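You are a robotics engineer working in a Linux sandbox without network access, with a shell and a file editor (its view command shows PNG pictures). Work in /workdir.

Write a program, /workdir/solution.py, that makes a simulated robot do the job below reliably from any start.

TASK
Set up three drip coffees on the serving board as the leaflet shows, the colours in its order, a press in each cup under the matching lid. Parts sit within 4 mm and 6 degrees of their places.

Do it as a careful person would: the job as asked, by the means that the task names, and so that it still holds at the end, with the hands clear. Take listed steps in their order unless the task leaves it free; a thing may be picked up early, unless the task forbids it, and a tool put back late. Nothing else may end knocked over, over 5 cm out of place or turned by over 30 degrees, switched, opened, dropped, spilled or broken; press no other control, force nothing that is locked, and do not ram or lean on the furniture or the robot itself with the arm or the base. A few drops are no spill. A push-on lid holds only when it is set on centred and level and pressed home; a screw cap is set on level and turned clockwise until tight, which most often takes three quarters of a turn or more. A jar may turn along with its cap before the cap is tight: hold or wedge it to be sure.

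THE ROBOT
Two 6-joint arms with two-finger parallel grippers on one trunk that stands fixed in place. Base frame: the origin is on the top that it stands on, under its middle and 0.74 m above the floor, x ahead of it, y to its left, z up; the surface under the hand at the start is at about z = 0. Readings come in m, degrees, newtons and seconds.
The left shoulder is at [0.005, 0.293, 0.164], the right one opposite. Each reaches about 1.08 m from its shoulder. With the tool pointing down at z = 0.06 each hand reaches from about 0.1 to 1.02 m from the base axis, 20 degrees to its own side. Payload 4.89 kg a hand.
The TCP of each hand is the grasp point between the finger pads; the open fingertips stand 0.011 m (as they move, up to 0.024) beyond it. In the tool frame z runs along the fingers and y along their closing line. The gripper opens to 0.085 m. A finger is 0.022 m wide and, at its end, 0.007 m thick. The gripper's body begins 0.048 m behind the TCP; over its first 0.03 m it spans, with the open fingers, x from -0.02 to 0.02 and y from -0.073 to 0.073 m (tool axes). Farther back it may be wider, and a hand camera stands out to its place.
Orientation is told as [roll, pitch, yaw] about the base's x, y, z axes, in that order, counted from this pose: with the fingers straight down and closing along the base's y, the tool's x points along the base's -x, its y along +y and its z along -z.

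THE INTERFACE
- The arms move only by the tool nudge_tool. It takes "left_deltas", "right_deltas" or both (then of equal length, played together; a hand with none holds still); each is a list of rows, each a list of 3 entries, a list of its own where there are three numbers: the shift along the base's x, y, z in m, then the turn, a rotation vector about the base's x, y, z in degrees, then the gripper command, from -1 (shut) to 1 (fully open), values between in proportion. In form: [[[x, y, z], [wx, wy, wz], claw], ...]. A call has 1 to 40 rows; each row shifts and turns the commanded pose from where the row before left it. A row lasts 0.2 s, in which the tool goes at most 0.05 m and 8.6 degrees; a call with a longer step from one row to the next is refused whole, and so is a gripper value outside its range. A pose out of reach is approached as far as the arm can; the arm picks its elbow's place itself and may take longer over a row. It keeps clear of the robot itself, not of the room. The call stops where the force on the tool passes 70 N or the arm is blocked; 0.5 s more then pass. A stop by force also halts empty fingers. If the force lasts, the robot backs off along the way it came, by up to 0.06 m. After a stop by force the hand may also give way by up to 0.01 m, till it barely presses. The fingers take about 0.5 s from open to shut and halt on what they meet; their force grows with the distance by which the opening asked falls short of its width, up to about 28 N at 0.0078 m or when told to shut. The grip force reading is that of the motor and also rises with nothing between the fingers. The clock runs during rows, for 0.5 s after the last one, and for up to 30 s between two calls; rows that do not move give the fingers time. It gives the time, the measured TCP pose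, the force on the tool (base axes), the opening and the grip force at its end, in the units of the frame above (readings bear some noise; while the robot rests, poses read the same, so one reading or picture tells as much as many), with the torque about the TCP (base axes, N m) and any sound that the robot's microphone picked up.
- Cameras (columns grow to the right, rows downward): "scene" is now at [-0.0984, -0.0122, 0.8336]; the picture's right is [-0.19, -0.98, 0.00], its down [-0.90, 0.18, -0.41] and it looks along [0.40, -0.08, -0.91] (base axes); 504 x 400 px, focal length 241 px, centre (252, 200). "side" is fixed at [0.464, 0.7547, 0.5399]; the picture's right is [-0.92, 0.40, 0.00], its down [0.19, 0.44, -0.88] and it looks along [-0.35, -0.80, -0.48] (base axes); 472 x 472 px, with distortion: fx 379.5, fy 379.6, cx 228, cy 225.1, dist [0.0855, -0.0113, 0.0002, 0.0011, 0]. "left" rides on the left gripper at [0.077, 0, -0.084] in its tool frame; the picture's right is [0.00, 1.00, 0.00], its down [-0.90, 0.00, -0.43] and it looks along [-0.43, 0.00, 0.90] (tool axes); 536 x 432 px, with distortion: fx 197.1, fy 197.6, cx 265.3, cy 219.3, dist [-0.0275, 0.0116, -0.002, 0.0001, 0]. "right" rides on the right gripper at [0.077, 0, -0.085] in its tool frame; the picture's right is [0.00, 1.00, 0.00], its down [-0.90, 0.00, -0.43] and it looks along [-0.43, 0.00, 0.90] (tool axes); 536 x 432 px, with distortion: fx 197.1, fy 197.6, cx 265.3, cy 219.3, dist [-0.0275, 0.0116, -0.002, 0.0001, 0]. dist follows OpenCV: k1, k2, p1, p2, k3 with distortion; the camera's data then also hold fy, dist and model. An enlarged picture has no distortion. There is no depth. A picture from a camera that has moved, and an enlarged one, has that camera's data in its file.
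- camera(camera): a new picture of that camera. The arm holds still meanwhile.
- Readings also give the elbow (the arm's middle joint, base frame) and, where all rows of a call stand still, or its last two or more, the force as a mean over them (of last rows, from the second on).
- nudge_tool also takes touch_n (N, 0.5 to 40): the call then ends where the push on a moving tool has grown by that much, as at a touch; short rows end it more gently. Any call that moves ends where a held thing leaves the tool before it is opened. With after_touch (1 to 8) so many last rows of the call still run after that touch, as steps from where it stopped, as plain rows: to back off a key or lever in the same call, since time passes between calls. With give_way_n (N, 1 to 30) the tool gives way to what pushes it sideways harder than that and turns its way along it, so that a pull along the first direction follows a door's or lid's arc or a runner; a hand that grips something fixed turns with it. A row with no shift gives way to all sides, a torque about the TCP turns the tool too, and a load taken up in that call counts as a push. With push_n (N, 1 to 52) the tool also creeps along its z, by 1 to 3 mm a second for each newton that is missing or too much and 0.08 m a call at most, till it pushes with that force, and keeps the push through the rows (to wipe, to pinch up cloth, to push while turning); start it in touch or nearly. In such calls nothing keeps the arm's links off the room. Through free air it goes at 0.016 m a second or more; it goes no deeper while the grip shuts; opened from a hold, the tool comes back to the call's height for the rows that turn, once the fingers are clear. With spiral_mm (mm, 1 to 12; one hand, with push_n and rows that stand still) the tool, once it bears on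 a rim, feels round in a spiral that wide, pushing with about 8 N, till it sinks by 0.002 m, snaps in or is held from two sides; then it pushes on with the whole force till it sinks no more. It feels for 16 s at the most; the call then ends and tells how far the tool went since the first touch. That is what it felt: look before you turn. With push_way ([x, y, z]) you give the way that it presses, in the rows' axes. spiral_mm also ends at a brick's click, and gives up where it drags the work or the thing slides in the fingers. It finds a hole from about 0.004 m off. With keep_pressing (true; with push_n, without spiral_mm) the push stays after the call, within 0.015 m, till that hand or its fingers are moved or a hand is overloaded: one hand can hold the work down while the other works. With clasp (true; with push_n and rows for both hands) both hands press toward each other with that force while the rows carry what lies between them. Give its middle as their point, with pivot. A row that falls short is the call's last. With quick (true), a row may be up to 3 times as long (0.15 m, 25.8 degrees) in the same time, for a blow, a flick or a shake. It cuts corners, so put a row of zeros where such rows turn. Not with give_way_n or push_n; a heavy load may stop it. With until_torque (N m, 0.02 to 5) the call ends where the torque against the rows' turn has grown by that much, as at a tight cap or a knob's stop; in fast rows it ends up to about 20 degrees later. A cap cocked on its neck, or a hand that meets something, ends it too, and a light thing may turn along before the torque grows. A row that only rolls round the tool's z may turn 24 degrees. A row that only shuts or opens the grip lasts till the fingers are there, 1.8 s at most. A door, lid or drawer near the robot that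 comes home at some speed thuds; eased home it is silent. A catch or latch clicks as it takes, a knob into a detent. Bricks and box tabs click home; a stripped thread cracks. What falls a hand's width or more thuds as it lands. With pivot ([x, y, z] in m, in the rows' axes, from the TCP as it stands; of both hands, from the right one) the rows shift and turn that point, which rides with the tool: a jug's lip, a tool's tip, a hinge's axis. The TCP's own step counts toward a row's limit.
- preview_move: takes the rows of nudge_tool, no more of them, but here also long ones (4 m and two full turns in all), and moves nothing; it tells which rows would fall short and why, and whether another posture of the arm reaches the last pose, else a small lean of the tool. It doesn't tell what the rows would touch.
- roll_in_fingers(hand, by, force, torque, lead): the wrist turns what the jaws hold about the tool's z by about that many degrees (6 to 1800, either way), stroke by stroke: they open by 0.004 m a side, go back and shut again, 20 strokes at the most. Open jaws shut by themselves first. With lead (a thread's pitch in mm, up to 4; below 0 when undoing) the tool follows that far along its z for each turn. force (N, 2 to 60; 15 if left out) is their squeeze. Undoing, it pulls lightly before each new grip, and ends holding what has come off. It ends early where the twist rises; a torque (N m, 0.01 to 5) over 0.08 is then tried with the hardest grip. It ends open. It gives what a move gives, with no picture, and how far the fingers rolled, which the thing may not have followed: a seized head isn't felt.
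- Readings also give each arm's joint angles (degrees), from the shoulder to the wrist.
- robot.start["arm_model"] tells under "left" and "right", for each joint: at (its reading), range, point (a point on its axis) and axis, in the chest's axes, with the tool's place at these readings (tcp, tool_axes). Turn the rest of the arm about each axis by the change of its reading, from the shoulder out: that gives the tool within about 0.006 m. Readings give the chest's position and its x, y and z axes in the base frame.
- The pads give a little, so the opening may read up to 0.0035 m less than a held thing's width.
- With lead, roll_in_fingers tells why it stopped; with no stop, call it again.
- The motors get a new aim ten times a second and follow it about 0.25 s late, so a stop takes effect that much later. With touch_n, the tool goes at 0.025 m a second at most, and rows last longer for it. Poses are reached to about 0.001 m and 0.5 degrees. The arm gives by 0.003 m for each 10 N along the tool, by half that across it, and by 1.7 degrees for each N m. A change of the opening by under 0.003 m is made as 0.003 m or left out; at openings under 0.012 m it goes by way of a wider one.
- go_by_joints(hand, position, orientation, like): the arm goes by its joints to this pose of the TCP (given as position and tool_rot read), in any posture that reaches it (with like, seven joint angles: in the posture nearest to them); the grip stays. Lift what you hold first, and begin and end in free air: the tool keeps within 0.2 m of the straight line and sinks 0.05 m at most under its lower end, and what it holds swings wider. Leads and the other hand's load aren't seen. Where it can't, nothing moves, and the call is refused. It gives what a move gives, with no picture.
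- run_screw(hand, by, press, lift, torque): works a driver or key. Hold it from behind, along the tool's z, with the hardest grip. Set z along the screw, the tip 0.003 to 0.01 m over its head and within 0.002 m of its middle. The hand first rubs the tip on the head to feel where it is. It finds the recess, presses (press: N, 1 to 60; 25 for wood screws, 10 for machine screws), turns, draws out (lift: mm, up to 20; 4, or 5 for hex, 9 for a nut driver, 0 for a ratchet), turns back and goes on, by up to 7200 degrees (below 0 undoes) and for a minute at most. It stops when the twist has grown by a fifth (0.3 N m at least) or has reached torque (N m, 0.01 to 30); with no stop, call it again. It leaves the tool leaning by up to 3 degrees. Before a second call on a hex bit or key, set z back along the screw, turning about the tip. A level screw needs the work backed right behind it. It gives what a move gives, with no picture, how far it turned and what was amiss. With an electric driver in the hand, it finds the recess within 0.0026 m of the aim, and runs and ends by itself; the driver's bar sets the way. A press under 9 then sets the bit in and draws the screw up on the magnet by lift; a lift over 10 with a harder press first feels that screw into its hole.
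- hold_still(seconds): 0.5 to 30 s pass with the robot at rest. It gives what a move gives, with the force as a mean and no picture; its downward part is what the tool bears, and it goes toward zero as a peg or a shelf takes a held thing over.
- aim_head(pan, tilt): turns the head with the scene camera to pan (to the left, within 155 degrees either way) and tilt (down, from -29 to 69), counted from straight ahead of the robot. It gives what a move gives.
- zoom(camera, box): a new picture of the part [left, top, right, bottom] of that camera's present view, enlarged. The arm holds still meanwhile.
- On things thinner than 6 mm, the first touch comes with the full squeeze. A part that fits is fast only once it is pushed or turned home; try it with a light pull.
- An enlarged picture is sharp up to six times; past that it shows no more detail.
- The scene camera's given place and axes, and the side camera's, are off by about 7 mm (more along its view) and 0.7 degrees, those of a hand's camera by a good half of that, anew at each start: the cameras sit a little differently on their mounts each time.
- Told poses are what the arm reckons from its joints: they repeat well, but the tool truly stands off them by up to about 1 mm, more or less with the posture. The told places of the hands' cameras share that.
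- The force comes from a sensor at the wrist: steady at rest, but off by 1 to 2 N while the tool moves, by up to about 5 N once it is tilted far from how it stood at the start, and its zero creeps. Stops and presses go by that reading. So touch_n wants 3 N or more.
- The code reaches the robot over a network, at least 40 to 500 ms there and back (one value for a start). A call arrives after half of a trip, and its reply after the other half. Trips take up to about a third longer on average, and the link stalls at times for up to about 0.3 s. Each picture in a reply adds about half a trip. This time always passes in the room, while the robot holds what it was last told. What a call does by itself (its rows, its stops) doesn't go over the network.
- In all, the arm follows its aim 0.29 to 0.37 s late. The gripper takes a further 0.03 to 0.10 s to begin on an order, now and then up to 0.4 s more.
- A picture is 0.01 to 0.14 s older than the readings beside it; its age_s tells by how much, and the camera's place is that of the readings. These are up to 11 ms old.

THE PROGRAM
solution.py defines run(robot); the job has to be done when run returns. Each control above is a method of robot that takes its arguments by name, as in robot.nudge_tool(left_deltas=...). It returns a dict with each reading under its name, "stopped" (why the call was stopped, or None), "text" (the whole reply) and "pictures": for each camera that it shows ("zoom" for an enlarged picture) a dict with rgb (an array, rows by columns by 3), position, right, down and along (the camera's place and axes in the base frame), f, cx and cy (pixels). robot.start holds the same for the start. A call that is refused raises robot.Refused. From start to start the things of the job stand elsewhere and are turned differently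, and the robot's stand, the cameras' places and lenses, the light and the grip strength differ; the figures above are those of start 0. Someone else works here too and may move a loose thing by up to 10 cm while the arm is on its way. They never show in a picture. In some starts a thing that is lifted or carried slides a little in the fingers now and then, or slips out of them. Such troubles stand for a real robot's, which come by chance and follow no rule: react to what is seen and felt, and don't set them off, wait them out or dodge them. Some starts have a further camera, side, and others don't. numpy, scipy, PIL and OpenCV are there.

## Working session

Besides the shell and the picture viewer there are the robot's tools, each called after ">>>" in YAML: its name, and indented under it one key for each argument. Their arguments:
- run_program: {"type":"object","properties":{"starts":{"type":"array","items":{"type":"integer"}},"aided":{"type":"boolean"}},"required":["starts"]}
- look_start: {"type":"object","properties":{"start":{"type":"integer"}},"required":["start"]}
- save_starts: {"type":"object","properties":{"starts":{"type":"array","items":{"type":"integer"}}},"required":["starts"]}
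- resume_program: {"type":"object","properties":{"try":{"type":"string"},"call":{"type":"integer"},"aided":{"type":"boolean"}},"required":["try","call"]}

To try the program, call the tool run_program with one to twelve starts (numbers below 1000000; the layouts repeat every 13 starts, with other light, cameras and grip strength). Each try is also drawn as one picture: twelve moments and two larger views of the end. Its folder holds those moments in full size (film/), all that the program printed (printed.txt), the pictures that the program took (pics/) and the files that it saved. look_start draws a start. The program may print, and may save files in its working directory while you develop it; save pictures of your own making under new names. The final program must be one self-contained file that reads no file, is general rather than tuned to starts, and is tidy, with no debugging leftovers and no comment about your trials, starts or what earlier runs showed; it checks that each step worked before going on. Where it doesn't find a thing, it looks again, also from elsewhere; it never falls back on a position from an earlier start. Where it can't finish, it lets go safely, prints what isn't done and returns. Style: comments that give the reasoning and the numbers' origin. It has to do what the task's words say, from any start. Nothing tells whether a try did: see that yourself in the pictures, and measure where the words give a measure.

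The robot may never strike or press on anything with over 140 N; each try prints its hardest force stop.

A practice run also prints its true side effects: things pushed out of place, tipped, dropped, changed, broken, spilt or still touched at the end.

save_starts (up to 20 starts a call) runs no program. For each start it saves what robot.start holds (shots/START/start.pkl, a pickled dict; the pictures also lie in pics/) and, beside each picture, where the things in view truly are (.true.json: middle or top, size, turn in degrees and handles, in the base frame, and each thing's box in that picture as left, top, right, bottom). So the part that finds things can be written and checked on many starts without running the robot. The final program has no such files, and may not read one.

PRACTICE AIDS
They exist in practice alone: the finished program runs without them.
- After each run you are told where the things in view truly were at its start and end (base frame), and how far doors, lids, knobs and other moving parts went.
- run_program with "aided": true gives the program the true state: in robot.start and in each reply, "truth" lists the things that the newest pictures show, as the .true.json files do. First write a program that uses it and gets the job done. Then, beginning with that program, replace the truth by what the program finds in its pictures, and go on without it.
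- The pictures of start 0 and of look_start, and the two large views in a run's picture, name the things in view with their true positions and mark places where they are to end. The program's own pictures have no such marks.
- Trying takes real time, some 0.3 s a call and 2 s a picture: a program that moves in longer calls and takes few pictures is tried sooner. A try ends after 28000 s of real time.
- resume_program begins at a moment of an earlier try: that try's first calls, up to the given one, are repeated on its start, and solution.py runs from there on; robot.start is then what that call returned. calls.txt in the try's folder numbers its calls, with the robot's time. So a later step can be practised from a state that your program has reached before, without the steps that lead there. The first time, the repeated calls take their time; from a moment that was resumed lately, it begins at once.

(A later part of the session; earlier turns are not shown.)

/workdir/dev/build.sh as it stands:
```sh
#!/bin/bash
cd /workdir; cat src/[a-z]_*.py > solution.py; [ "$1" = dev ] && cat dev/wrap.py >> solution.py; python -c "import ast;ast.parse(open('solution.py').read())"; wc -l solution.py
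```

```bash
cd /workdir && cat src/h_find.py src/i_camera.py
```

```text
# ---------------------------------------------------------------------------------------------
# Finding things without a guess of where they are
# ---------------------------------------------------------------------------------------------

TABLE_AREA = ((-0.08, 0.68), (-0.78, 0.78))     # its extent in x and y, as far as the hands can work on it


class TableView:
    """A picture redrawn as from straight above, where level circles are true circles."""

    def __init__(self, picture, cell):
        self.picture, self.cell = picture, cell
        coarse = np.stack(np.meshgrid(*(np.arange(*span, 0.02) for span in TABLE_AREA), [0.02], indexing="ij"), -1)
        seen = coarse[self.picture.looks_down_on(coarse)][:, :2]
        low, high = (seen.min(0) - 0.03, seen.max(0) + 0.03) if len(seen) else (np.zeros(2), np.full(2, 0.1))
        self.xy = np.stack(np.meshgrid(*map(np.arange, low, high, (cell, cell)), indexing="ij"), -1)

    def directions(self, z):
        """Edge directions in the level at z, as the cosine and sine of twice their normal's angle.

        Doubling the angle makes it the same whichever side of the edge is the brighter one.
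        """
        points = np.dstack([self.xy, np.full(self.xy.shape[:2], z)])
        sharpness = self.cell / self.picture.pixel_size(points[self.picture.looks_down_on(points)].mean(axis=0))
        tone = cv2.GaussianBlur(self.picture.tone, (0, 0), max(0.4 * sharpness, 0.3))
        dx, dy = np.gradient(self.picture.sample(self.picture.project(points), tone), axis=(0, 1))
        xx, yy, xy = (cv2.GaussianBlur((a * b).sum(axis=2), (0, 0), 0.7) for a, b in ((dx, dx), (dy, dy), (dx, dy)))
        scale = self.picture.looks_down_on(points) / (xx + yy + (EDGE_CONTRAST / 2) ** 2)
        return (xx - yy) * scale, 2 * xy * scale

    def match(self, directions, outline):
        """For each place of an outline, how well the edges run along it: from -1 to 1."""
        cells = np.rint(outline[:, :2] / self.cell).astype(int)
        half = np.abs(cells).max(axis=0)
        tx, ty = outline[:, 3], outline[:, 4]
        total = 0
        for field_, weights in zip(directions, (ty * ty - tx * tx, -2 * tx * ty)):
            kernel = np.zeros(2 * half + 1, np.float32)
            np.add.at(kernel, tuple((cells + half).T), weights / len(outline))
            total = total + cv2.filter2D(field_.astype(np.float32), -1, kernel, borderType=cv2.BORDER_CONSTANT)
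        return total


def colour_of(picture, kind, pose):
    """A part's colour ("" for the kinds that have one), or None if no part of the kind looks so.

    The face is compared with the table round it, so that light and colour cast drop out. The limits
    lie between the ranges that the kinds take up in sample pictures from all three cameras.
    """
    shape, eye = SHAPES[kind], seen_from(pose, picture.position)

    def log_colours(points):
        points = placed(pose, points[~shape.hides(points, eye)])
        points = points[picture.shows(points)]
        return np.log(picture.sample(picture.project(points)[None], picture.rgb)[0] + 4.0) if len(points) > 9 else None

    face = log_colours(shape.face)
    around = log_colours(np.vstack([circle(r, -pose[0][2])[:, :3] for r in (0.05, 0.065, 0.08)]))
    if face is None or around is None:
        return None
    table_like = around[:, 2] - around[:, 0] + 0.3 * around[:, 1]       # bluish and bright
    red, green, blue = np.median(face, axis=0) - np.median(around[table_like >= np.percentile(table_like, 60)], axis=0)
    warmth, redness = red - blue, red - green
    looks = {("glass", ""): green > -0.05 and 0.27 < warmth < 0.8,
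             ("press", ""): -0.6 < green < 0.7 and -0.05 < warmth < 0.65,
             ("pot", ""): green > 0.12 and 0.05 < warmth < 0.32}
    for painted in ("cup", "lid"):
        looks[painted, "black"] = green < -0.7 and warmth < 0.7 and redness < 0.45
        looks[painted, "red"] = redness > 0.75 and warmth > 0.8
        looks[painted, "gold"] = green > -0.8 and warmth > 0.65 and 0.12 < redness < 0.7
    return next((colour for (k, colour), fits in looks.items() if k == kind and fits), None)


# Least support for a find, and a head start where two kinds fit in one spot: a cup's mouth also
# passes for a lid, and milk or the pot's top for a press, far better than the other way round.
LEAST_SUPPORT = {"cup": 0.5, "glass": 0.42, "pot": 0.42, "lid": 0.5, "press": 0.5}
HEAD_START = {"cup": 0.25, "glass": 0.2, "pot": 0.2, "lid": 0.0, "press": 0.0}


def find_parts(picture, world):
    """The loose parts that stand upright in clear view."""
    view = TableView(picture, 0.0015)
    seen = World([p for p in world.parts if p.ring is not None], world.board, world.leaflet)

    def is_free(kind, xy):
        face = SHAPES[kind].face + at_height(xy, 0)
        return seen.clearing([xy])[0] > 0.005 and seen.covers(face, picture.position).mean() < 0.4

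    fits = []
    for kind, shape in SHAPES.items():
        match = np.mean([view.match(view.directions(z), circle(r, z, 120)) for r, z in shape.telling], axis=0)
        peaks = (match == ndimage.maximum_filter(match, 15)) & (match > (0.3 if kind == "cup" else 0.45))
        for xy in view.xy[peaks][np.argsort(-match[peaks])[:15]]:
            if is_free(kind, xy):
                start = upright(at_height(xy, 0))
                fit = fit_outline(picture, shape.outline, start, (0.008, 0.008, 0, 0, 0, 0), seen.cover(picture))
                colour = colour_of(picture, kind, fit.pose)
                if fit.support > LEAST_SUPPORT[kind] and fit.share_seen > 0.35 and colour is not None:
                    fits.append((fit.support + HEAD_START[kind], kind, colour, fit))
    found = []
    for _, kind, colour, fit in sorted(fits, key=lambda entry: -entry[0]):
        if is_free(kind, fit.xy):
            # A part that is half cut off is not sure enough to count, but it does take up its spot.
            seen.parts.append(Part(kind, colour, fit.xy, doubt=picture.doubt(fit.pose[0])))
            if fit.share_seen > 0.7:
                found.append(seen.parts[-1])
    return found


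def find_board(picture):
    """The place of the board's slab, or None. Which end has the small ring is still open."""
    view = TableView(picture, 0.003)
    directions, slab = view.directions(SLAB_Z), slab_outline(np.zeros(3))
    best, place = 0.45, None
    for yaw in np.arange(0.0, 180.0, 2.0):
        match = view.match(directions, (slab.reshape(-1, 3) @ turn("z", yaw).T).reshape(-1, 6))
        if match.max() > best:
            best, place = match.max(), np.append(view.xy.reshape(-1, 2)[match.argmax()], yaw)
    return place


def on_leaflet(across, up):
    """Points of the leaflet's face in its own frame, from shares of its width and its height."""
    across, up = np.broadcast_arrays(across, up)
    return np.stack([up * LEAFLET_DEPTH, (1 - 2 * across) * LEAFLET_HALF_WIDTH, up * LEAFLET_TOP], axis=-1)


def find_leaflet(picture):
    """The leaflet's place, or None. It stands behind the parts and faces the robot."""
    corners = on_leaflet([0.0, 0.0, 1.0, 1.0], [0.0, 1.0, 1.0, 0.0])
    outline = np.vstack([line(corners[k - 1], corners[k], 50) for k in range(4)])
    fits = [fit_outline(picture, lambda _eye: outline, upright((x, y, 0)), (0.06, 0.08, 0, 0, 0, 0.25))
            for x in (0.46, 0.55, 0.64) for y in np.arange(-0.36, 0.37, 0.12)]
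    fits.sort(key=lambda fit: -fit.support * fit.share_seen)
    # The head camera's own error shows as a tilt and a height, so those are left free at the end.
    fits = [fit_outline(picture, lambda _eye: outline, fit.pose, (0.02, 0.02, 0.015, 0, 0, 0.06)) for fit in fits[:4]]
    best = max(fits, key=lambda fit: fit.support * fit.share_seen)
    return best.pose if best.support * best.share_seen > 0.5 else None


def read_order(picture, leaflet):
    """The colours at the large rings, from the leaflet's drawing of the set from above; or None.

    That drawing is the only solid dark strip on the sheet. It shows the board to scale, and its white
    disc, the sugar pot, tells which end has the small ring.
    """
    across, up = np.meshgrid(np.linspace(0, 1, 840), np.linspace(1, 0, 610))      # 0.5 mm a cell
    sheet = picture.sample(picture.project(placed(leaflet, on_leaflet(across, up))), picture.rgb).astype(float)
    sheet /= np.median(sheet, axis=(0, 1))                                        # the paper becomes 1, 1, 1
    blots, _ = ndimage.label(ndimage.binary_opening(ndimage.binary_fill_holes(sheet[..., 2] < 0.6), np.ones((7, 7))))
    for label, box in enumerate(ndimage.find_objects(blots), 1):
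        strip = sheet[box]
        height, length = strip.shape[:2]
        if length < 100 or not 2.8 < length / height < 4.4 or (blots[box] == label).mean() < 0.8:
            continue
        for drawn in (strip, strip[:, ::-1]):
            inks = []
            for along, *_ in RINGS:
                spots = np.rint((circle(0.015, 0)[:, :2] + [along, 0] + BOARD_HALF) / BOARD_HALF / 2 * [length, height])
                red, green, blue = np.median(drawn[spots[:, 1].astype(int), spots[:, 0].astype(int)], axis=0)
                inks.append("white" if blue > 0.6 else "black" if red < 0.42 else "red" if green < 0.6 * red else "gold")
            if inks[3] == "white" and sorted(inks[:3]) == sorted(COLOURS):
                return inks[:3]
    return None


# ---------------------------------------------------------------------------------------------
# Taking pictures
# ---------------------------------------------------------------------------------------------

class Camera:
    """One of the robot's cameras. It takes enlarged pictures only, as those have no distortion."""

    def __init__(self, robot, name, robot_balls, hand=None):
        self.robot, self.name, self.robot_balls, self.hand = robot, name, robot_balls, hand
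        self.lens = robot.start["pictures"][name]
        self.lens_carrier = hand.pose() if hand else None      # the tool's pose that goes with that
        self.mount, self.error_per_metre = np.zeros(6), 0.02   # 7 mm and 0.7 degrees, seen from 0.9 m

    def aim(self, pan, tilt):
        """Turns the head."""
        self.robot.aim_head(pan=pan, tilt=tilt)
        self.lens = self.robot.camera(camera=self.name)["pictures"][self.name]

    def picture(self, data):
        return Picture(data, self.mount, self.error_per_metre, self.robot_balls())

    def outlook(self):
        """The geometry of the present view, without taking a picture."""
        data = dict(self.lens)
        if self.hand:
            tcp, axes = self.hand.pose()
            swing = axes @ self.lens_carrier[1].T
            data["position"] = tcp + swing @ (data["position"] - self.lens_carrier[0])
            data.update({way: swing @ data[way] for way in ("right", "down", "along")})
        return self.picture(data)

    def zoom(self, points=None):
        """A picture that takes in the points, or else the whole view."""
        size = np.array(self.lens["rgb"].shape[1::-1])
        pixels = np.array([[0, 0], size]) if points is None else self.outlook().project(points)
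        low = np.clip(pixels.min(axis=0), 0, size - 40)
        high = np.clip(pixels.max(axis=0), low + 40, size)
        return self.picture(self.robot.zoom(camera=self.name, box=[int(v) for v in (*low, *high)])["pictures"]["zoom"])
```

```bash
cd /workdir && cat src/j_job.py
```

```text
# ---------------------------------------------------------------------------------------------
# Keeping track of the table
# ---------------------------------------------------------------------------------------------

# Right outlines have a support of 0.4 (glass) to 0.9 in close pictures; wrong ones stay under 0.3.
GOOD_SUPPORT = 0.35
# The table is searched in patches that overlap by a part's width: (x range, y range).
PATCHES = tuple(itertools.product(((-0.06, 0.32), (0.24, 0.64)), ((-0.74, -0.2), (-0.28, 0.28), (0.2, 0.74))))
HEAD_AIMS = ((0.0, 62.0), (12.0, 58.0), (-12.0, 66.0))      # one for each survey, in turn
# The arms' bases hide patches from the head. From these headings the folded arms see all the table.
SEARCH_POSTS = (("left", 40.0), ("right", 40.0), ("left", 100.0), ("left", -20.0), ("left", -80.0),
                ("right", 100.0), ("right", -20.0), ("right", -80.0))
# Views of the board that tell a camera's shift from its tilt: (yaw counted outward, height, lean).
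BOARD_VIEWS = ((60.0, 0.16, 0.0), (-20.0, 0.27, 15.0), (-110.0, 0.16, 0.0))


class Workplace:
    """The robot and what it knows of the table: getting about, and looking."""

    def __init__(self, robot):
        self.world = World()
        self.order = None     # the colour for each large ring
        self.hands = {side: Hand(robot, side) for side in SIDES}
        self.planner = Planner(self.world, {side: ArmShape(side, robot.start["arm_model"][side]) for side in SIDES})
        self.cameras = {side: Camera(robot, side, self.robot_balls, hand) for side, hand in self.hands.items()}
        self.head = Camera(robot, "scene", self.robot_balls)
        self.head_aims = itertools.cycle(HEAD_AIMS)
        self.board_measured = False

    def arm_balls(self, hand):
        tcp, axes = hand.pose()
        return self.planner.shapes[hand.side].body(tcp[None], axes[None], hand.width).balls()

    def robot_balls(self):
        """What may come between a camera and the table; the mast's upper part never does."""
        return np.vstack([MAST[MAST[:, 2] < 0.35]] + [self.arm_balls(hand)[0] for hand in self.hands.values()])

    def other(self, hand):
        return self.hands["right" if hand.side == "left" else "left"]

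    def routes(self, hand, start, goal, load=None):
        opening = max(hand.opening, hand.width)
        return self.planner.routes(hand.side, start, goal, opening, self.arm_balls(self.other(hand)), load)

    def try_travel(self, hand, tcp, axes):
        """Takes the first free way that the robot also finds in reach; tells whether there was one."""
        load = (hand.load, hand.grip[0]) if hand.load else None
        for legs in itertools.islice(self.routes(hand, hand.aim, (tcp, axes), load), 0, 40, 3):
            if hand.can_follow(legs):
                hand.follow(legs)
                return True
        return False

    def travel(self, hand, tcp, axes):
        """As try_travel, but the other arm makes way if need be."""
        if not self.try_travel(hand, tcp, axes):
            idle = self.other(hand)
            headings = [heading for heading in PARK_HEADINGS if heading != idle.parked_at]
            if not any(self.try_park(idle, heading) and self.try_travel(hand, tcp, axes) for heading in headings):
                raise Setback(f"there is no free way for the {hand.side} hand")

    def try_park(self, hand, heading):
        if hand.parked_at != heading:
            tcp, axes = self.planner.parked(hand.side, heading)
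            if self.try_travel(hand, tcp[0], axes[0]):
                hand.parked_at = heading
        return hand.parked_at == heading

    def park_both(self):
        """One arm may be in the other's way, or a stack in the way of a shoulder, hence the turns."""
        for heading in PARK_HEADINGS:
            for hand in 2 * list(self.hands.values()):
                if hand.parked_at not in PARK_HEADINGS[:PARK_HEADINGS.index(heading)]:
                    self.try_park(hand, heading)

    def survey(self):
        """Finds everything afresh: with the head camera, and with the hands' where that is not enough."""
        self.park_both()
        self.world.parts = [part for part in self.world.parts if part.ring is not None]
        self.head.aim(*next(self.head_aims))
        self.look_for_board_and_leaflet(self.head)
        self.look_for_parts(self.head)
        for side, heading in SEARCH_POSTS:
            if self.world.board is not None and self.order and not self.world.missing():
                break
            hand = self.hands[side]
            self.try_park(self.other(hand), PARK_HEADINGS[0])
            if self.try_park(hand, heading):
                if self.world.board is None or not self.order:
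                    self.look_for_board_and_leaflet(self.cameras[side])
                self.look_for_parts(self.cameras[side])
        if self.world.board is None or not self.order:
            raise Setback("the board is not to be found" if self.order else "the leaflet cannot be read")
        # A part that did not show in its place and has turned up on the table is loose again.
        for part in [part for part in self.world.parts if not part.seen]:
            if part.name not in self.world.missing():
                self.world.parts.remove(part)
            part.seen = True
        if not self.board_measured:
            for hand in self.hands.values():
                self.measure_board(hand)
            self.board_measured = True

    def look_for_board_and_leaflet(self, camera):
        picture = camera.zoom()
        board = find_board(picture)
        if board is not None and (self.world.board is None or np.linalg.norm(board[:2] - self.world.board[:2]) > 0.03):
            self.world.board, self.board_measured = board, False
        leaflet = None if self.order else find_leaflet(picture)
        if leaflet is not None:
            self.world.leaflet = flat_place(leaflet)
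            close = camera.zoom(placed(leaflet, on_leaflet([-0.1, -0.1, 1.1, 1.1], [-0.1, 1.1, 1.1, -0.1])))
            self.order = read_order(close, leaflet)

    def look_for_parts(self, camera):
        outlook = camera.outlook()
        for x_range, y_range in PATCHES:
            spots = np.array(list(itertools.product(np.linspace(*x_range, 8), np.linspace(*y_range, 10), (0.0, 0.05))))
            in_view = outlook.looks_down_on(spots) & outlook.shows(spots)
            if in_view.mean() > 0.2:
                self.take_note(camera.zoom(spots[in_view]))

    def take_note(self, picture):
        """Brings the list of parts up to date with a picture; gives the parts that it showed."""
        shown = []
        for found in find_parts(picture, self.world):
            # Two parts' middles are at least 51 mm apart, so a find within 35 mm is the same thing.
            there = [part for part in self.world.loose() if np.linalg.norm(part.xy - found.xy) < 0.035]
            known = next((part for part in there if part.name == found.name), None)
            if known:
                if found.doubt < 2 * known.doubt:
                    known.xy, known.doubt = found.xy, found.doubt
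                shown.append(known)
            elif all(found.doubt < 2 * part.doubt for part in there):
                self.world.parts = [part for part in self.world.parts if part not in there] + [found]
                shown.append(found)
        # One too many of a sort means that one was moved: the one whose spot now shows empty.
        for part in self.world.loose():
            surplus = self.world.names()[part.name] > THE_SET[part.name]
            if surplus and part not in shown and picture.shows(cylinder(part.foot, 0.03, 0.05)).all():
                self.world.parts.remove(part)
        return shown

    def measure_board(self, hand):
        """Finds the board's exact place, which way round it lies, and the hand camera's mounting error."""
        self.try_park(self.other(hand), PARK_HEADINGS[0])
        camera, sign = self.cameras[hand.side], self.planner.shapes[hand.side].sign
        over_stacks = max((part.z + part.spec.height for part in self.world.parts if part.ring is not None), default=0)
        middle, pictures = at_height(self.world.board, 0), []
        whole_board = placed(upright(middle, self.world.board[2]), 1.15 * slab_outline(UP)[:, :3])
        for yaw, height, lean in BOARD_VIEWS:
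            for more_yaw, more_height in itertools.product((0, 25, -25, 50, -50), (0.0, 0.06)):
                axes = tool_axes(sign * (yaw + more_yaw), lean)
                # The tool points 4 cm past the board's middle, so that the fingers hide little of it.
                tcp = middle + (height + more_height + over_stacks) / axes[2, 2] * axes[:, 2] - 0.042 * axes[:, 0] * [1, 1, 0]
                fits = self.planner.room(hand.side, tcp[None], axes[None], hand.opening, self.arm_balls(self.other(hand)))
                if fits[0] > 0 and self.try_travel(hand, tcp, axes):
                    pictures.append(camera.zoom(whole_board))
                    break
        if len(pictures) < 2:
            raise Setback(f"the {hand.side} hand cannot get a view of the board")
        # The right way round has a support of 0.8 to 0.9, the wrong one of 0.4 to 0.65.
        fits = []
        for half_turn in (0, 180):
            for picture in pictures:
                picture.place(np.zeros(6))
            fits.append(fit_mount(pictures, self.world.board + [0, 0, half_turn], self.world))
        mount, board, support = max(fits, key=lambda fit: fit[2])
        if support < 0.6:
            raise Setback(f"the board does not show clearly to the {hand.side} hand")
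        camera.mount, camera.error_per_metre, self.world.board = mount, 0.006, board
        for part in self.world.parts:
            if part.ring is not None:
                part.xy = self.world.ring_xy(part.ring)

    def fit_part(self, picture, part, within):
        """The part's outline fitted near where it should be, past whatever stands in front of it."""
        beside_it = [p for p in self.world.parts if np.linalg.norm(p.xy - part.xy) < 0.02]
        cups_round_it = [p for p in beside_it if p.kind == "cup" and part.kind == "press"]

        def hidden(points):
            covered = self.world.covers(points, picture.position, beside_it)
            for cup in cups_round_it:
                covered |= SHAPES["cup"].hides(points - cup.foot, picture.position - cup.foot)
            return covered

        return fit_outline(picture, SHAPES[part.kind].outline, upright(part.foot), (within, within, 0, 0, 0, 0), hidden)

    def locate(self, hand, part, within):
        """Measures a part's place from close by; tells whether it was there."""
        picture = self.cameras[hand.side].zoom(cylinder(part.foot, SHAPES[part.kind].radius + 0.02, part.spec.height))
        fit = self.fit_part(picture, part, within)
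        there = fit.support > GOOD_SUPPORT and np.linalg.norm(fit.xy - part.xy) < 1.5 * within
        if there:
            part.xy = fit.xy
        return there

    def locate_seat(self, hand, goal):
        """Measures the middle of what a part goes into: a ring, or the glass or cup in that ring."""
        holders = [part for part in self.world.stack(goal.ring) if part.kind in ("glass", "cup")]
        if holders:
            return holders[-1].xy if self.locate(hand, holders[-1], 0.005) else None
        picture = self.cameras[hand.side].zoom(cylinder(at_height(goal.xy, 0), 0.06, RING_Z))
        fit = fit_board(picture, self.world.board, 0.005, self.world)
        return placed(fit.pose, np.array([RINGS[goal.ring][0], 0, 0]))[:2] if fit.support > GOOD_SUPPORT else None

    def locate_load(self, hand):
        """Measures how the part sits in the fingers; tells whether it shows there.

        Between the pads it can only slide and tilt in their plane. So much freedom also lets a wrong
        edge in, and so a slide counts only where it fits clearly better than none.
        """
        shape, depth, (foot, axes) = SHAPES[hand.load.kind], hand.load.spec.depth, hand.load_pose()
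        picture = self.cameras[hand.side].zoom(cylinder(foot - depth * UP, shape.radius + 0.012, shape.top + depth))
        firm = fit_outline(picture, shape.outline, (foot, axes), (0.002, 0.0025, 0.0015, 0, 0, 0))
        slid = max((fit_outline(picture, shape.outline, (foot - share * depth * UP, axes), (0.012, 0.0025, 0.008, 0, 0.15, 0))
                    for share in (0.2, 0.7)), key=lambda fit: fit.support)
        fit = slid if slid.support > firm.support + 0.08 else firm
        if fit.support > GOOD_SUPPORT:
            hand.note_load_pose(fit.pose)
        return fit.support > GOOD_SUPPORT


# ---------------------------------------------------------------------------------------------
# The job
# ---------------------------------------------------------------------------------------------

MOST_SETBACKS, MOST_MOVES, SEATING_TRIES = 10, 45, 3
ABOVE_RIM = 0.008       # free moves end this far above what could be touched; the rest is by feel


class Job(Workplace):
    def __init__(self, robot):
        super().__init__(robot)
        self.busy = SIDES[0]
        self.plan = None      # the one that is being carried out
        self.moves = 0

    def open_places(self):
        """The empty places of the leaflet's steps, in its order; each as the part that will stand there."""
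        places = []
        for kind, spec in KINDS.items():
            for ring in (3,) if kind == "pot" else range(3):
                if not any(part.kind == kind for part in self.world.stack(ring)):
                    colour = self.order[ring] if kind in ("cup", "lid") else ""
                    places.append(Part(kind, colour, self.world.ring_xy(ring), spec.seat_z, ring))
        return places

    def best_plan(self, part, goal):
        parks = {side: sorted(PARK_HEADINGS, key=lambda heading: heading != hand.parked_at)
                 for side, hand in self.hands.items()}
        return self.planner.best_plan(part, goal, parks, self.busy)

    def next_plan(self):
        """The easiest move of the present step; what goes first leaves more room for the rest."""
        places = self.open_places()
        moves = [(part, goal) for goal in places if goal.kind == places[0].kind
                 for part in self.world.loose() if part.name == goal.name]
        if not moves:
            raise Setback(f"no {places[0].name} is to be found")
        plans = []
        for part, goal in sorted(moves, key=lambda move: np.linalg.norm(move[0].xy - move[1].xy)):
            plans += filter(None, [self.best_plan(part, goal)])
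            if plans and plans[-1].cost < 1.0:
                break
        return min(plans, key=lambda plan: plan.cost) if plans else self.plan_to_make_room(moves)

    def plan_to_make_room(self, moves):
        """Sets a part down where it can be taken anew in a better hold, or else a neighbour that hems it in."""
        wanted = list(dict.fromkeys(part for part, _ in moves))
        neighbours = sorted((np.linalg.norm(part.xy - other.xy), index) for index, other in enumerate(self.world.loose())
                            for part in wanted if other not in wanted)
        for part in wanted + [self.world.loose()[index] for apart, index in neighbours if apart < 0.15]:
            spots = self.planner.free_spots(part)
            for spot in spots[::max(len(spots) // 6, 1)]:
                plan = self.best_plan(part, Part(part.kind, part.colour, spot))
                if plan:
                    return plan
        raise Setback(f"neither hand can get at the {wanted[0].name}")

    def look_pose(self, hand, goal, yaw):
        """Where the camera sees the seat beside the held part, and from where the part can go straight over it."""
        _, axes = hand.pose_for_load(goal.foot, yaw)
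        look, _ = self.planner.approach(hand.load, goal, axes[None], hand.grip[0])
        return look[0], axes

    def take(self, hand, plan):
        """Picks the part up. Tells False if it had been moved or had less room than was thought."""
        part, spec = plan.part, plan.part.spec
        axes = tool_axes(plan.take_yaw, plan.lean)
        offset = grasp_offset(part.kind, axes)
        hand.opening = spec.open_to_take
        self.travel(hand, part.foot + offset + HOVER * UP, axes)
        if not self.still_there(hand, part):
            return False
        if self.planner.room_to_take(hand.side, part, axes[None], self.arm_balls(self.other(hand)))[0] < 0:
            return False
        rise = spec.depth + ABOVE_RIM
        hand.go(part.foot + offset + rise * UP)
        if not self.locate(hand, part, 0.006):
            hand.go(part.foot + offset + HOVER * UP)
            if self.still_there(hand, part):
                raise Setback(f"the {part.name} does not show clearly from close by")
            return False
        hand.go(part.foot + offset + rise * UP)
        hand.settle()
        if hand.lower(rise, 0.005):
            raise Setback(f"a finger met something on the way down to the {part.name}")
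        hand.set_opening(spec.open_to_hold)
        if not hand.holds(part):
            hand.set_opening(spec.open_to_take)
            raise Setback(f"the fingers missed the {part.name}")
        hand.load = part
        hand.note_load_pose(upright(part.foot, plan.take_yaw))
        hand.go(hand.aim[0] + 0.03 * UP, step=0.015)
        return True

    def still_there(self, hand, part):
        """Looks at a part and its surroundings, as far as someone may have moved it."""
        picture = self.cameras[hand.side].zoom(cylinder(part.foot, 0.15, 0.05))
        if part in self.take_note(picture):
            return True
        if part in self.world.parts:
            self.world.parts.remove(part)
        if part.name in self.world.missing():
            raise Setback(f"the {part.name} is no longer where it was")
        return False

    def lower_load(self, hand, goal, yaw):
        """Brings the load over its goal and down by feel; tells whether it went all the way home.

        On a rim it stops a whole entry too high, which is 6 mm at the least.
        """
        spec = goal.spec
        over = hand.pose_for_load(at_height(goal.xy, hand.load_pose()[0][2]), yaw)
        near = hand.pose_for_load(goal.foot + (spec.entry + ABOVE_RIM) * UP, yaw)
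        hand.follow([straight(hand.aim, over), straight(over, near)])
        hand.settle()
        hand.lower(spec.entry + ABOVE_RIM + 0.008, 0.003)
        self.check_hold(hand)
        return abs(hand.load_pose()[0][2] - goal.z) < np.clip(0.4 * spec.entry, 0.003, 0.008)

    def check_hold(self, hand):
        if not hand.holds(hand.load):
            raise Setback(f"the {hand.load.name} slipped out of the fingers")

    def put(self, hand, plan):
        part, goal = plan.part, plan.goal
        for _ in range(SEATING_TRIES):
            self.travel(hand, *self.look_pose(hand, goal, plan.leave_yaw))
            self.check_hold(hand)
            if goal.ring is not None:
                seat = self.locate_seat(hand, goal)
                if seat is None:
                    self.board_measured = False
                    raise Setback(f"the seat for the {part.name} does not show where it was")
                goal.xy = seat
            if not self.locate_load(hand):
                raise Setback(f"the {part.name} sits badly in the fingers")
            if self.lower_load(hand, goal, plan.leave_yaw):
                break
            hand.go(hand.aim[0] + (goal.spec.entry + ABOVE_RIM) * UP, step=0.015)
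        else:
            raise Setback(f"the {part.name} would not go home")
        part.xy, part.z, part.ring = goal.xy, goal.z, goal.ring
        self.release(hand)
        if not self.locate(hand, part, 0.003):
            part.seen = False
            raise Setback(f"the {part.name} does not show where it was put")

    def release(self, hand):
        spec, hand.load = hand.load.spec, None
        hand.set_opening(spec.open_to_leave)
        hand.go(hand.aim[0] + (spec.depth + 0.025) * UP, step=0.02)

    def carry_out(self, plan):
        hand, self.plan, self.busy = self.hands[plan.side], plan, plan.side
        if not self.try_park(self.other(hand), plan.park):
            self.park_both()
            if not self.try_park(self.other(hand), plan.park):
                raise Setback("the other arm cannot get out of the way")
        if self.take(hand, plan):
            self.put(hand, plan)
        self.plan = None

    def get_clear(self):
        """After a setback: puts back what is held and lifts the hand away."""
        plan, self.plan = self.plan, None
        if plan:
            self.planner.failures[plan.part.name, plan.side, plan.lean] += 1
        hand = self.hands[self.busy]
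        if hand.load and hand.empty:
            self.world.parts.remove(hand.load)
            hand.load = None
        if hand.load:
            try:
                self.travel(hand, *hand.pose_for_load(hand.load.foot + 0.1 * UP, plan.take_yaw))
            finally:
                # Wherever it has got to, the part is lowered until it stands; it is never dropped.
                hand.lower(hand.load_pose()[0][2] + 0.01, 0.005)
                hand.load.xy = hand.load_pose()[0][:2]
                self.release(hand)

    def inspect(self):
        """A last look from the head, with the arms away: is each stack's top where it belongs?"""
        self.park_both()
        picture = self.head.zoom(cylinder(at_height(self.world.board, 0), BOARD_HALF[0] + 0.03, 0.18))
        tops = [self.world.stack(ring)[-1] for ring in range(len(RINGS))]
        for part in tops:
            part.seen = self.fit_part(picture, part, 0.025).support > GOOD_SUPPORT
        if self.world.missing():
            raise Setback(f"not to be seen in its place: {', '.join(self.world.missing())}")

    def work(self):
        self.survey()
        while self.open_places():
            self.moves += 1
            if self.moves > MOST_MOVES:
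                raise Setback("too many moves have come to nothing")
            self.carry_out(self.next_plan())
        self.inspect()


def run(robot):
    job, troubles = Job(robot), Counter()
    while sum(troubles.values()) < MOST_SETBACKS and max(troubles.values(), default=0) < 4:
        try:
            job.get_clear()
            job.work()
            print("Done: three drip coffees and the sugar pot stand on the board.")
            return
        except (Setback, robot.Refused) as trouble:
            print(f"Setback: {trouble}.")
            troubles[str(trouble)] += 1
    for step in (job.get_clear, job.park_both):
        try:
            step()
        except (Setback, robot.Refused) as trouble:
            print(f"Setback: {trouble}.")
    if job.order and job.world.board is not None:
        left = [goal.name for goal in job.open_places()] + [part.name for part in job.world.parts if not part.seen]
        print(f"Not done: {', '.join(left) or 'the last check'}.")
    else:
        print("Not done: nothing has been set up.")
```

```bash
cd /workdir && cat dev/wrap.py && cat dev/rep.py && dev/build.sh dev
```

```text
# ---- development wrapper (not part of the solution)
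import pickle as _pk, time as _tm, traceback as _tb
np.set_printoptions(precision=4,suppress=True,linewidth=200)
_LOG=[]; _R=[None]
def _say(*a): _LOG.append(f'[{_R[0].n}] '+' '.join(str(x) for x in a))
class _Log:
    def __init__(s,robot): s.r=robot; s.start=robot.start; s.Refused=robot.Refused; s.n=0; s.calls=[]; s.tag=None; s.truth=robot.start.get('truth')
    def __getattr__(s,name):
        def f(**k):
            import sys
            fr=sys._getframe(1); st=[]
            while fr: st.append(fr.f_code.co_name); fr=fr.f_back
            r=getattr(s.r,name)(**k); s.n+=1
            s.calls.append(dict(n=s.n,name=name,args=k,tag=tuple(x for x in st[1:6] if x!='g'),real=_tm.time(),reply={a:b for a,b in r.items() if a!='pictures'},pics={c:{a:b for a,b in p.items() if a!='rgb'} for c,p in r.get('pictures',{}).items()}))
            if 'truth' in r: s.truth=r['truth']
            odd=[l for l in r.get('text','').split('\n') if ('leant' in l or 'short' in l or ('stopped' in l and 'as much as was asked' not in l) or 'sound' in l or 'heard' in l)]
            if odd: _say('  !!',name,' / '.join(odd)[:300])
            return r
        return f
def _hook(owner,name,after):
    fn=getattr(owner,name) if not isinstance(owner,dict) else owner[name]
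    def g(*a,**k):
        r=fn(*a,**k); after(r,*a,**k); return r
    if isinstance(owner,dict): owner[name]=g
    else: setattr(owner,name,g)
_FITS=[]
_hook(globals(),'fit_outline',lambda r,*a,**k:_FITS.append(r))
_hook(globals(),'fit_mount',lambda r,p,b,w:_say('mount',len(p),r))
def _true(name,at):
    T=[t for t in (_R[0].truth or []) if t['name'].split()[-1]==name.split()[-1] and (' ' not in name or t['name'].split()[0]==name.split()[0])]
    t=min(T,key=lambda t:np.linalg.norm(np.array(t['centre'])-at),default=None)
    return '' if t is None else f"true-me {np.round((np.array(t['centre'])-at)*1000,1)} tilt {t['tilt']}"
_hook(Workplace,'take_note',lambda r,s,p:_say('  note',[q.name for q in r],'missing',dict(s.world.missing()),'extra',dict(s.world.names()-THE_SET)))
_hook(Workplace,'survey',lambda r,s:_say('SURVEYED',s.order,s.world.board,s.world.leaflet,[(p.name,p.xy.round(3).tolist()) for p in s.world.loose()]))
_hook(Workplace,'fit_part',lambda r,s,pic,p,w:_say('  fit',p.name,f'sup {r.support:.2f} shift',np.round((r.xy-p.xy)*1000,1),_true(p.name,r.pose[0]+p.spec.height/2*UP)))
_hook(Workplace,'locate_seat',lambda r,s,h,g:_say('  seat',f'{_FITS[-1].support:.2f}',None if r is None else np.round((r-s.world.ring_xy(g.ring))*1000,1)))
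def _ll(r,s,h):
    p=h.load_pose(); nom=h.pose()[0]-grasp_offset(h.load.kind,h.pose()[1])
    _say('  load',f'firm {_FITS[-3].support:.2f} slid {_FITS[-2].support:.2f} {_FITS[-1].support:.2f}','off',np.round((p[0]-nom)@p[1]*1000,1),'tilt',round(np.degrees(np.arccos(min(p[1][2,2],1))),1),'w',h.width,_true(h.load.name,placed(p,h.load.spec.height/2*UP)))
_hook(Workplace,'locate_load',_ll)
_hook(Job,'lower_load',lambda r,s,h,g,y:_say('  lowered',r,np.round((h.load_pose()[0]-g.foot)*1000,1),'touch' if h.reply['stopped'] else 'NO TOUCH'))
_hook(Job,'next_plan',lambda p,s:_say('PLAN',p.part.name,p.part.xy,'->',p.goal.ring,p.goal.xy,p.side,'park',p.park,'lean',p.lean,p.take_yaw,p.leave_yaw,round(p.cost,1)))
_hook(Job,'take',lambda r,s,h,p:_say('  take',r,h.width))
_hook(Setback,'__init__',lambda r,s,m:_say('SETBACK',m))
_run=run
def run(robot):
    r=_R[0]=_Log(robot)
    try: _run(r)
    except Exception: _say(_tb.format_exc()); raise
    finally:
        _pk.dump(r.calls,open('calls.pkl','wb')); open('log.txt','w').write('\n'.join(_LOG))
        print('real',round(_tm.time()-r.calls[0]['real']))
"""Short report of runs: setbacks, slips, weakest supports, end state."""
import sys; sys.path.insert(0,'/workdir/dev')
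from data import *
for run in sorted(glob.glob(f'/workdir/runs/{sys.argv[1]}_start*')):
    run=run[9:]
    if not os.path.exists(f'/workdir/{run}/log.txt'): print(run,'no log'); continue
    L=open(f'/workdir/{run}/log.txt').read().split('\n'); C=calls(run)
    sup=lambda pat:min([float(x) for l in L for x in re.findall(pat,l)],default=9)
    print(run,'min seat',sup(r'seat (\d\.\d+)'),'load',min(max(map(float,m)) for l in L for m in re.findall(r'firm (\S+) slid (\S+) (\S+)',l)),'fit',sup(r'sup (\d\.\d+)'),'lowered False',sum('lowered False' in l for l in L),'plans',sum('PLAN' in l for l in L))
    for l in L:
        if 'SETBACK' in l or 'take False' in l or 'lowered False' in l or 'Traceback' in l or ('!!' in l and 'preview' not in l and 'left the tool' not in l): print('    ',l[:150])
    for i,c in enumerate(C):
        if 'left the tool' in (c['reply'].get('stopped') or ''):
            s=[k for k in c['args'] if 'deltas' in k][0][:-7]; g=[k for k in C[:i] if k['tag'][:2]==('set_opening','take')][-1]
            name=[l for l in L if 'PLAN' in l and int(l[1:].split(']')[0])<c['n']][-1].split('PLAN ')[1].split(' [')[0]
            print('     SLIP',name,c['tag'][2],'after',round(c['reply']['time_s']-g['reply']['time_s'],1),'s from',g['reply'][s+'_position'],'at',c['reply'][s+'_position'],'heard' in c['reply']['text'])
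            nx=[k for k in C[i:] if k['name']=='zoom'][:8]
            print('       ',{(t['name'],tuple(t['centre']),t['tilt']) for k in nx for t in k['reply'].get('truth',[]) if nm(t)==name and (t['tilt']>2 or t['centre'][2]<0.045)})
1736 solution.py
```

>>> run_program:
  starts: [18,19,20,23,24,25]

```text
start 18: the program ran to its end; ended at 530 s after 331 calls; force stops 0; side effects: none; picture: runs/021_start18/film.png
truly, at the start (base frame, m): serving board middle [0.239, 0.088, 0.01], turned -89.0 degrees; coffee glass middle [0.383, 0.433, 0.039], turned 177.0 degrees; gold phin cup middle [0.363, 0.317, 0.032], turned 152.0 degrees; phin press middle [0.116, -0.005, 0.023], turned 116.0 degrees; gold phin lid middle [0.361, -0.075, 0.019], turned -22.0 degrees; coffee glass middle [0.04, 0.169, 0.039], turned 99.0 degrees; black phin cup middle [0.449, 0.551, 0.032], turned 20.0 degrees; phin press middle [0.233, -0.219, 0.023], turned -59.0 degrees; black phin lid middle [0.357, -0.192, 0.019], turned 80.0 degrees; coffee glass middle [0.246, 0.362, 0.039], turned -89.0 degrees; red phin cup middle [0.422, 0.159, 0.032], turned 147.0 degrees; phin press middle [0.162, -0.34, 0.023], turned -179.0 degrees; red phin lid middle [0.124, -0.098, 0.019], turned 86.0 degrees; sugar pot middle [0.401, 0.029, 0.031], turned 5.0 degrees; leaflet middle [0.646, 0.078, 0.133], turned -86.0 degrees
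truly, at the end (base frame, m): serving board middle [0.239, 0.088, 0.01], turned -89.0 degrees; coffee glass middle [0.239, 0.124, 0.047], turned 127.0 degrees; gold phin cup middle [0.236, 0.219, 0.111], turned 132.0 degrees; phin press middle [0.238, 0.124, 0.127], turned 135.0 degrees; gold phin lid middle [0.236, 0.219, 0.155], turned -32.0 degrees; coffee glass middle [0.237, 0.218, 0.047], turned 139.0 degrees; black phin cup middle [0.238, 0.124, 0.111], turned -41.0 degrees; phin press middle [0.238, 0.031, 0.127], turned -28.0 degrees; black phin lid middle [0.238, 0.124, 0.155], turned 110.0 degrees; coffee glass middle [0.24, 0.03, 0.047], turned -99.0 degrees; red phin cup middle [0.239, 0.031, 0.111], turned 126.0 degrees; phin press middle [0.236, 0.219, 0.127], turned -170.0 degrees; red phin lid middle [0.239, 0.031, 0.155], turned 87.0 degrees; sugar pot middle [0.242, -0.054, 0.039], turned 15.0 degrees; burner ear middle [0.241, -0.926, 0.05], turned 90.0 degrees; burner ear middle [0.239, -1.004, 0.05], turned -90.0 degrees
Done: three drip coffees and the sugar pot stand on the board.
real 608

start 19: the program ran to its end; ended at 465 s after 302 calls; force stops 0; side effects: none; picture: runs/021_start19/film.png
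truly, at the start (base frame, m): serving board middle [0.286, 0.026, 0.01], turned -94.0 degrees; coffee glass middle [0.441, 0.322, 0.039], turned 2.0 degrees; gold phin cup middle [0.411, 0.205, 0.032], turned 172.0 degrees; phin press middle [0.328, -0.227, 0.023], turned -146.0 degrees; gold phin lid middle [0.137, -0.011, 0.019], turned 50.0 degrees; coffee glass middle [0.151, 0.122, 0.039], turned -63.0 degrees; black phin cup middle [0.296, 0.4, 0.032], turned -150.0 degrees; phin press middle [0.276, -0.366, 0.023], turned -149.0 degrees; black phin lid middle [0.427, -0.24, 0.019], turned 116.0 degrees; coffee glass middle [0.161, 0.287, 0.039], turned 135.0 degrees; red phin cup middle [0.426, 0.092, 0.032], turned 87.0 degrees; phin press middle [0.324, -0.528, 0.023], turned 72.0 degrees; red phin lid middle [0.384, -0.418, 0.019], turned 53.0 degrees; sugar pot middle [0.465, -0.09, 0.031], turned -125.0 degrees; leaflet middle [0.642, 0.027, 0.133], turned -91.0 degrees
truly, at the end (base frame, m): serving board middle [0.286, 0.026, 0.01], turned -94.0 degrees; coffee glass middle [0.288, 0.062, 0.047], turned -37.0 degrees; gold phin cup middle [0.295, 0.155, 0.111], turned 173.0 degrees; phin press middle [0.281, -0.032, 0.127], turned -147.0 degrees; gold phin lid middle [0.295, 0.154, 0.155], turned 61.0 degrees; coffee glass middle [0.295, 0.155, 0.047], turned -53.0 degrees; black phin cup middle [0.288, 0.062, 0.111], turned 141.0 degrees; phin press middle [0.295, 0.155, 0.127], turned -99.0 degrees; black phin lid middle [0.289, 0.061, 0.155], turned 156.0 degrees; coffee glass middle [0.282, -0.032, 0.047], turned 155.0 degrees; red phin cup middle [0.281, -0.032, 0.111], turned 86.0 degrees; phin press middle [0.289, 0.061, 0.127], turned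 161.0 degrees; red phin lid middle [0.282, -0.032, 0.155], turned 113.0 degrees; sugar pot middle [0.276, -0.115, 0.039], turned -105.0 degrees
Done: three drip coffees and the sugar pot stand on the board.
real 541

start 20: the program ran to its end; ended at 544 s after 357 calls; force stops 0; side effects: none; picture: runs/021_start20/film.png
truly, at the start (base frame, m): serving board middle [0.2, 0.004, 0.01], turned 99.0 degrees; coffee glass middle [0.0, 0.164, 0.039], turned -37.0 degrees; gold phin cup middle [0.5, 0.138, 0.032], turned -87.0 degrees; phin press middle [0.326, -0.308, 0.023], turned 148.0 degrees; gold phin lid middle [0.19, -0.519, 0.019], turned 65.0 degrees; coffee glass middle [0.477, 0.4, 0.039], turned 51.0 degrees; black phin cup middle [0.304, 0.333, 0.032], turned -63.0 degrees; phin press middle [0.327, -0.467, 0.023], turned 132.0 degrees; black phin lid middle [0.049, -0.192, 0.019], turned -47.0 degrees; coffee glass middle [0.337, 0.191, 0.039], turned 132.0 degrees; red phin cup middle [0.48, -0.004, 0.032], turned 32.0 degrees; phin press middle [0.23, -0.34, 0.023], turned -10.0 degrees; red phin lid middle [0.362, -0.2, 0.019], turned -1.0 degrees; sugar pot middle [0.468, -0.242, 0.031], turned 46.0 degrees; leaflet middle [0.667, -0.076, 0.133], turned -90.0 degrees
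truly, at the end (base frame, m): serving board middle [0.2, 0.004, 0.01], turned 99.0 degrees; coffee glass middle [0.207, -0.031, 0.047], turned -27.0 degrees; gold phin cup middle [0.222, -0.123, 0.111], turned -128.0 degrees; phin press middle [0.222, -0.122, 0.127], turned 178.0 degrees; gold phin lid middle [0.221, -0.123, 0.155], turned 96.0 degrees; coffee glass middle [0.221, -0.124, 0.047], turned -17.0 degrees; black phin cup middle [0.206, -0.031, 0.111], turned -124.0 degrees; phin press middle [0.206, -0.031, 0.127], turned -140.0 degrees; black phin lid middle [0.207, -0.031, 0.155], turned -37.0 degrees; coffee glass middle [0.191, 0.061, 0.047], turned 102.0 degrees; red phin cup middle [0.19, 0.061, 0.111], turned 56.0 degrees; phin press middle [0.19, 0.061, 0.127], turned -10.0 degrees; red phin lid middle [0.19, 0.061, 0.155], turned -1.0 degrees; sugar pot middle [0.178, 0.145, 0.039], turned 5.0 degrees
Setback: the left hand was stopped: stopped in row 9 (left hand): the held thing left the tool; the commanded pose is now the measured one.
Done: three drip coffees and the sugar pot stand on the board.
real 625

start 23: the program ran to its end; ended at 623 s after 314 calls; force stops 0; side effects: none; picture: runs/021_start23/film.png
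truly, at the start (base frame, m): serving board middle [0.287, -0.025, 0.01], turned -99.0 degrees; coffee glass middle [0.202, 0.275, 0.039], turned -135.0 degrees; gold phin cup middle [0.143, 0.081, 0.032], turned 97.0 degrees; phin press middle [0.048, -0.104, 0.023], turned 118.0 degrees; gold phin lid middle [0.468, -0.06, 0.019], turned 107.0 degrees; coffee glass middle [0.222, 0.411, 0.039], turned 81.0 degrees; black phin cup middle [0.343, 0.264, 0.032], turned 44.0 degrees; phin press middle [0.421, -0.459, 0.023], turned 170.0 degrees; black phin lid middle [0.384, -0.305, 0.019], turned -39.0 degrees; coffee glass middle [0.486, 0.395, 0.039], turned -57.0 degrees; red phin cup middle [0.44, 0.119, 0.032], turned -28.0 degrees; phin press middle [0.06, -0.266, 0.023], turned -33.0 degrees; red phin lid middle [0.197, -0.474, 0.019], turned 162.0 degrees; sugar pot middle [0.424, -0.177, 0.031], turned 153.0 degrees; leaflet middle [0.649, 0.021, 0.133], turned -93.0 degrees
truly, at the end (base frame, m): serving board middle [0.287, -0.025, 0.01], turned -99.0 degrees; coffee glass middle [0.278, -0.082, 0.047], turned -135.0 degrees; gold phin cup middle [0.307, 0.104, 0.111], turned 108.0 degrees; phin press middle [0.279, -0.082, 0.127], turned 98.0 degrees; gold phin lid middle [0.307, 0.105, 0.155], turned 107.0 degrees; coffee glass middle [0.292, 0.01, 0.047], turned 50.0 degrees; black phin cup middle [0.293, 0.011, 0.111], turned 14.0 degrees; phin press middle [0.293, 0.01, 0.127], turned -129.0 degrees; black phin lid middle [0.293, 0.011, 0.155], turned -39.0 degrees; coffee glass middle [0.307, 0.103, 0.047], turned -98.0 degrees; red phin cup middle [0.278, -0.081, 0.111], turned -48.0 degrees; phin press middle [0.308, 0.105, 0.127], turned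 -24.0 degrees; red phin lid middle [0.277, -0.081, 0.155], turned -177.0 degrees; sugar pot middle [0.266, -0.165, 0.039], turned 173.0 degrees
Done: three drip coffees and the sugar pot stand on the board.
real 684

start 24: the program ran to its end; ended at 537 s after 324 calls; force stops 0; side effects: none; picture: runs/021_start24/film.png
truly, at the start (base frame, m): serving board middle [0.25, 0.1, 0.01], turned -90.0 degrees; coffee glass middle [0.151, 0.535, 0.039], turned 145.0 degrees; gold phin cup middle [0.422, 0.258, 0.032], turned -88.0 degrees; phin press middle [0.063, -0.101, 0.023], turned 97.0 degrees; gold phin lid middle [0.232, -0.253, 0.019], turned -127.0 degrees; coffee glass middle [0.177, 0.367, 0.039], turned -154.0 degrees; black phin cup middle [0.357, 0.543, 0.032], turned 76.0 degrees; phin press middle [0.445, -0.028, 0.023], turned -99.0 degrees; black phin lid middle [0.347, -0.27, 0.019], turned 55.0 degrees; coffee glass middle [0.468, 0.412, 0.039], turned 18.0 degrees; red phin cup middle [0.413, 0.103, 0.032], turned 158.0 degrees; phin press middle [0.406, -0.118, 0.023], turned 27.0 degrees; red phin lid middle [0.059, -0.228, 0.019], turned 123.0 degrees; sugar pot middle [0.081, 0.13, 0.031], turned -13.0 degrees; leaflet middle [0.645, 0.148, 0.133], turned -93.0 degrees
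truly, at the end (base frame, m): serving board middle [0.25, 0.1, 0.01], turned -90.0 degrees; coffee glass middle [0.25, 0.137, 0.047], turned 64.0 degrees; gold phin cup middle [0.25, 0.23, 0.111], turned -84.0 degrees; phin press middle [0.25, 0.23, 0.127], turned 67.0 degrees; gold phin lid middle [0.25, 0.23, 0.155], turned -156.0 degrees; coffee glass middle [0.25, 0.042, 0.047], turned -84.0 degrees; black phin cup middle [0.25, 0.138, 0.111], turned -4.0 degrees; phin press middle [0.251, 0.042, 0.127], turned -94.0 degrees; black phin lid middle [0.251, 0.138, 0.155], turned 64.0 degrees; coffee glass middle [0.25, 0.23, 0.047], turned -2.0 degrees; red phin cup middle [0.25, 0.042, 0.111], turned 148.0 degrees; phin press middle [0.25, 0.137, 0.127], turned 28.0 degrees; red phin lid middle [0.25, 0.043, 0.155], turned 146.0 degrees; sugar pot middle [0.25, -0.042, 0.039], turned 87.0 degrees; burner ear middle [0.24, -0.926, 0.05], turned 90.0 degrees; burner ear middle [0.239, -1.004, 0.05], turned -90.0 degrees
Done: three drip coffees and the sugar pot stand on the board.
real 614

start 25: the program ran to its end; ended at 489 s after 325 calls; force stops 0; side effects: none; picture: runs/021_start25/film.png
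truly, at the start (base frame, m): serving board middle [0.242, 0.101, 0.01], turned -91.0 degrees; coffee glass middle [0.109, 0.148, 0.039], turned 144.0 degrees; gold phin cup middle [0.409, 0.034, 0.032], turned 104.0 degrees; phin press middle [0.502, -0.017, 0.023], turned -99.0 degrees; gold phin lid middle [0.326, -0.22, 0.019], turned -82.0 degrees; coffee glass middle [0.294, 0.493, 0.039], turned 168.0 degrees; black phin cup middle [0.504, 0.47, 0.032], turned -63.0 degrees; phin press middle [0.149, -0.244, 0.023], turned -66.0 degrees; black phin lid middle [0.402, -0.089, 0.019], turned 91.0 degrees; coffee glass middle [0.287, 0.403, 0.039], turned -25.0 degrees; red phin cup middle [0.428, 0.183, 0.032], turned -157.0 degrees; phin press middle [0.224, -0.37, 0.023], turned -142.0 degrees; red phin lid middle [0.444, -0.377, 0.019], turned 62.0 degrees; sugar pot middle [0.41, -0.244, 0.031], turned -95.0 degrees; leaflet middle [0.657, 0.086, 0.133], turned -88.0 degrees
truly, at the end (base frame, m): serving board middle [0.242, 0.101, 0.01], turned -91.0 degrees; coffee glass middle [0.242, 0.137, 0.047], turned 154.0 degrees; gold phin cup middle [0.243, 0.231, 0.111], turned 114.0 degrees; phin press middle [0.241, 0.042, 0.127], turned -99.0 degrees; gold phin lid middle [0.243, 0.231, 0.155], turned -83.0 degrees; coffee glass middle [0.241, 0.042, 0.047], turned 97.0 degrees; black phin cup middle [0.242, 0.137, 0.111], turned -122.0 degrees; phin press middle [0.242, 0.137, 0.127], turned 34.0 degrees; black phin lid middle [0.242, 0.137, 0.155], turned 112.0 degrees; coffee glass middle [0.243, 0.23, 0.047], turned -15.0 degrees; red phin cup middle [0.241, 0.043, 0.111], turned -176.0 degrees; phin press middle [0.243, 0.231, 0.127], turned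 -110.0 degrees; red phin lid middle [0.241, 0.043, 0.155], turned 122.0 degrees; sugar pot middle [0.241, -0.041, 0.039], turned -55.0 degrees; burner ear middle [0.241, -0.926, 0.05], turned 90.0 degrees; burner ear middle [0.239, -1.004, 0.05], turned -90.0 degrees
Done: three drip coffees and the sugar pot stand on the board.
real 558
```

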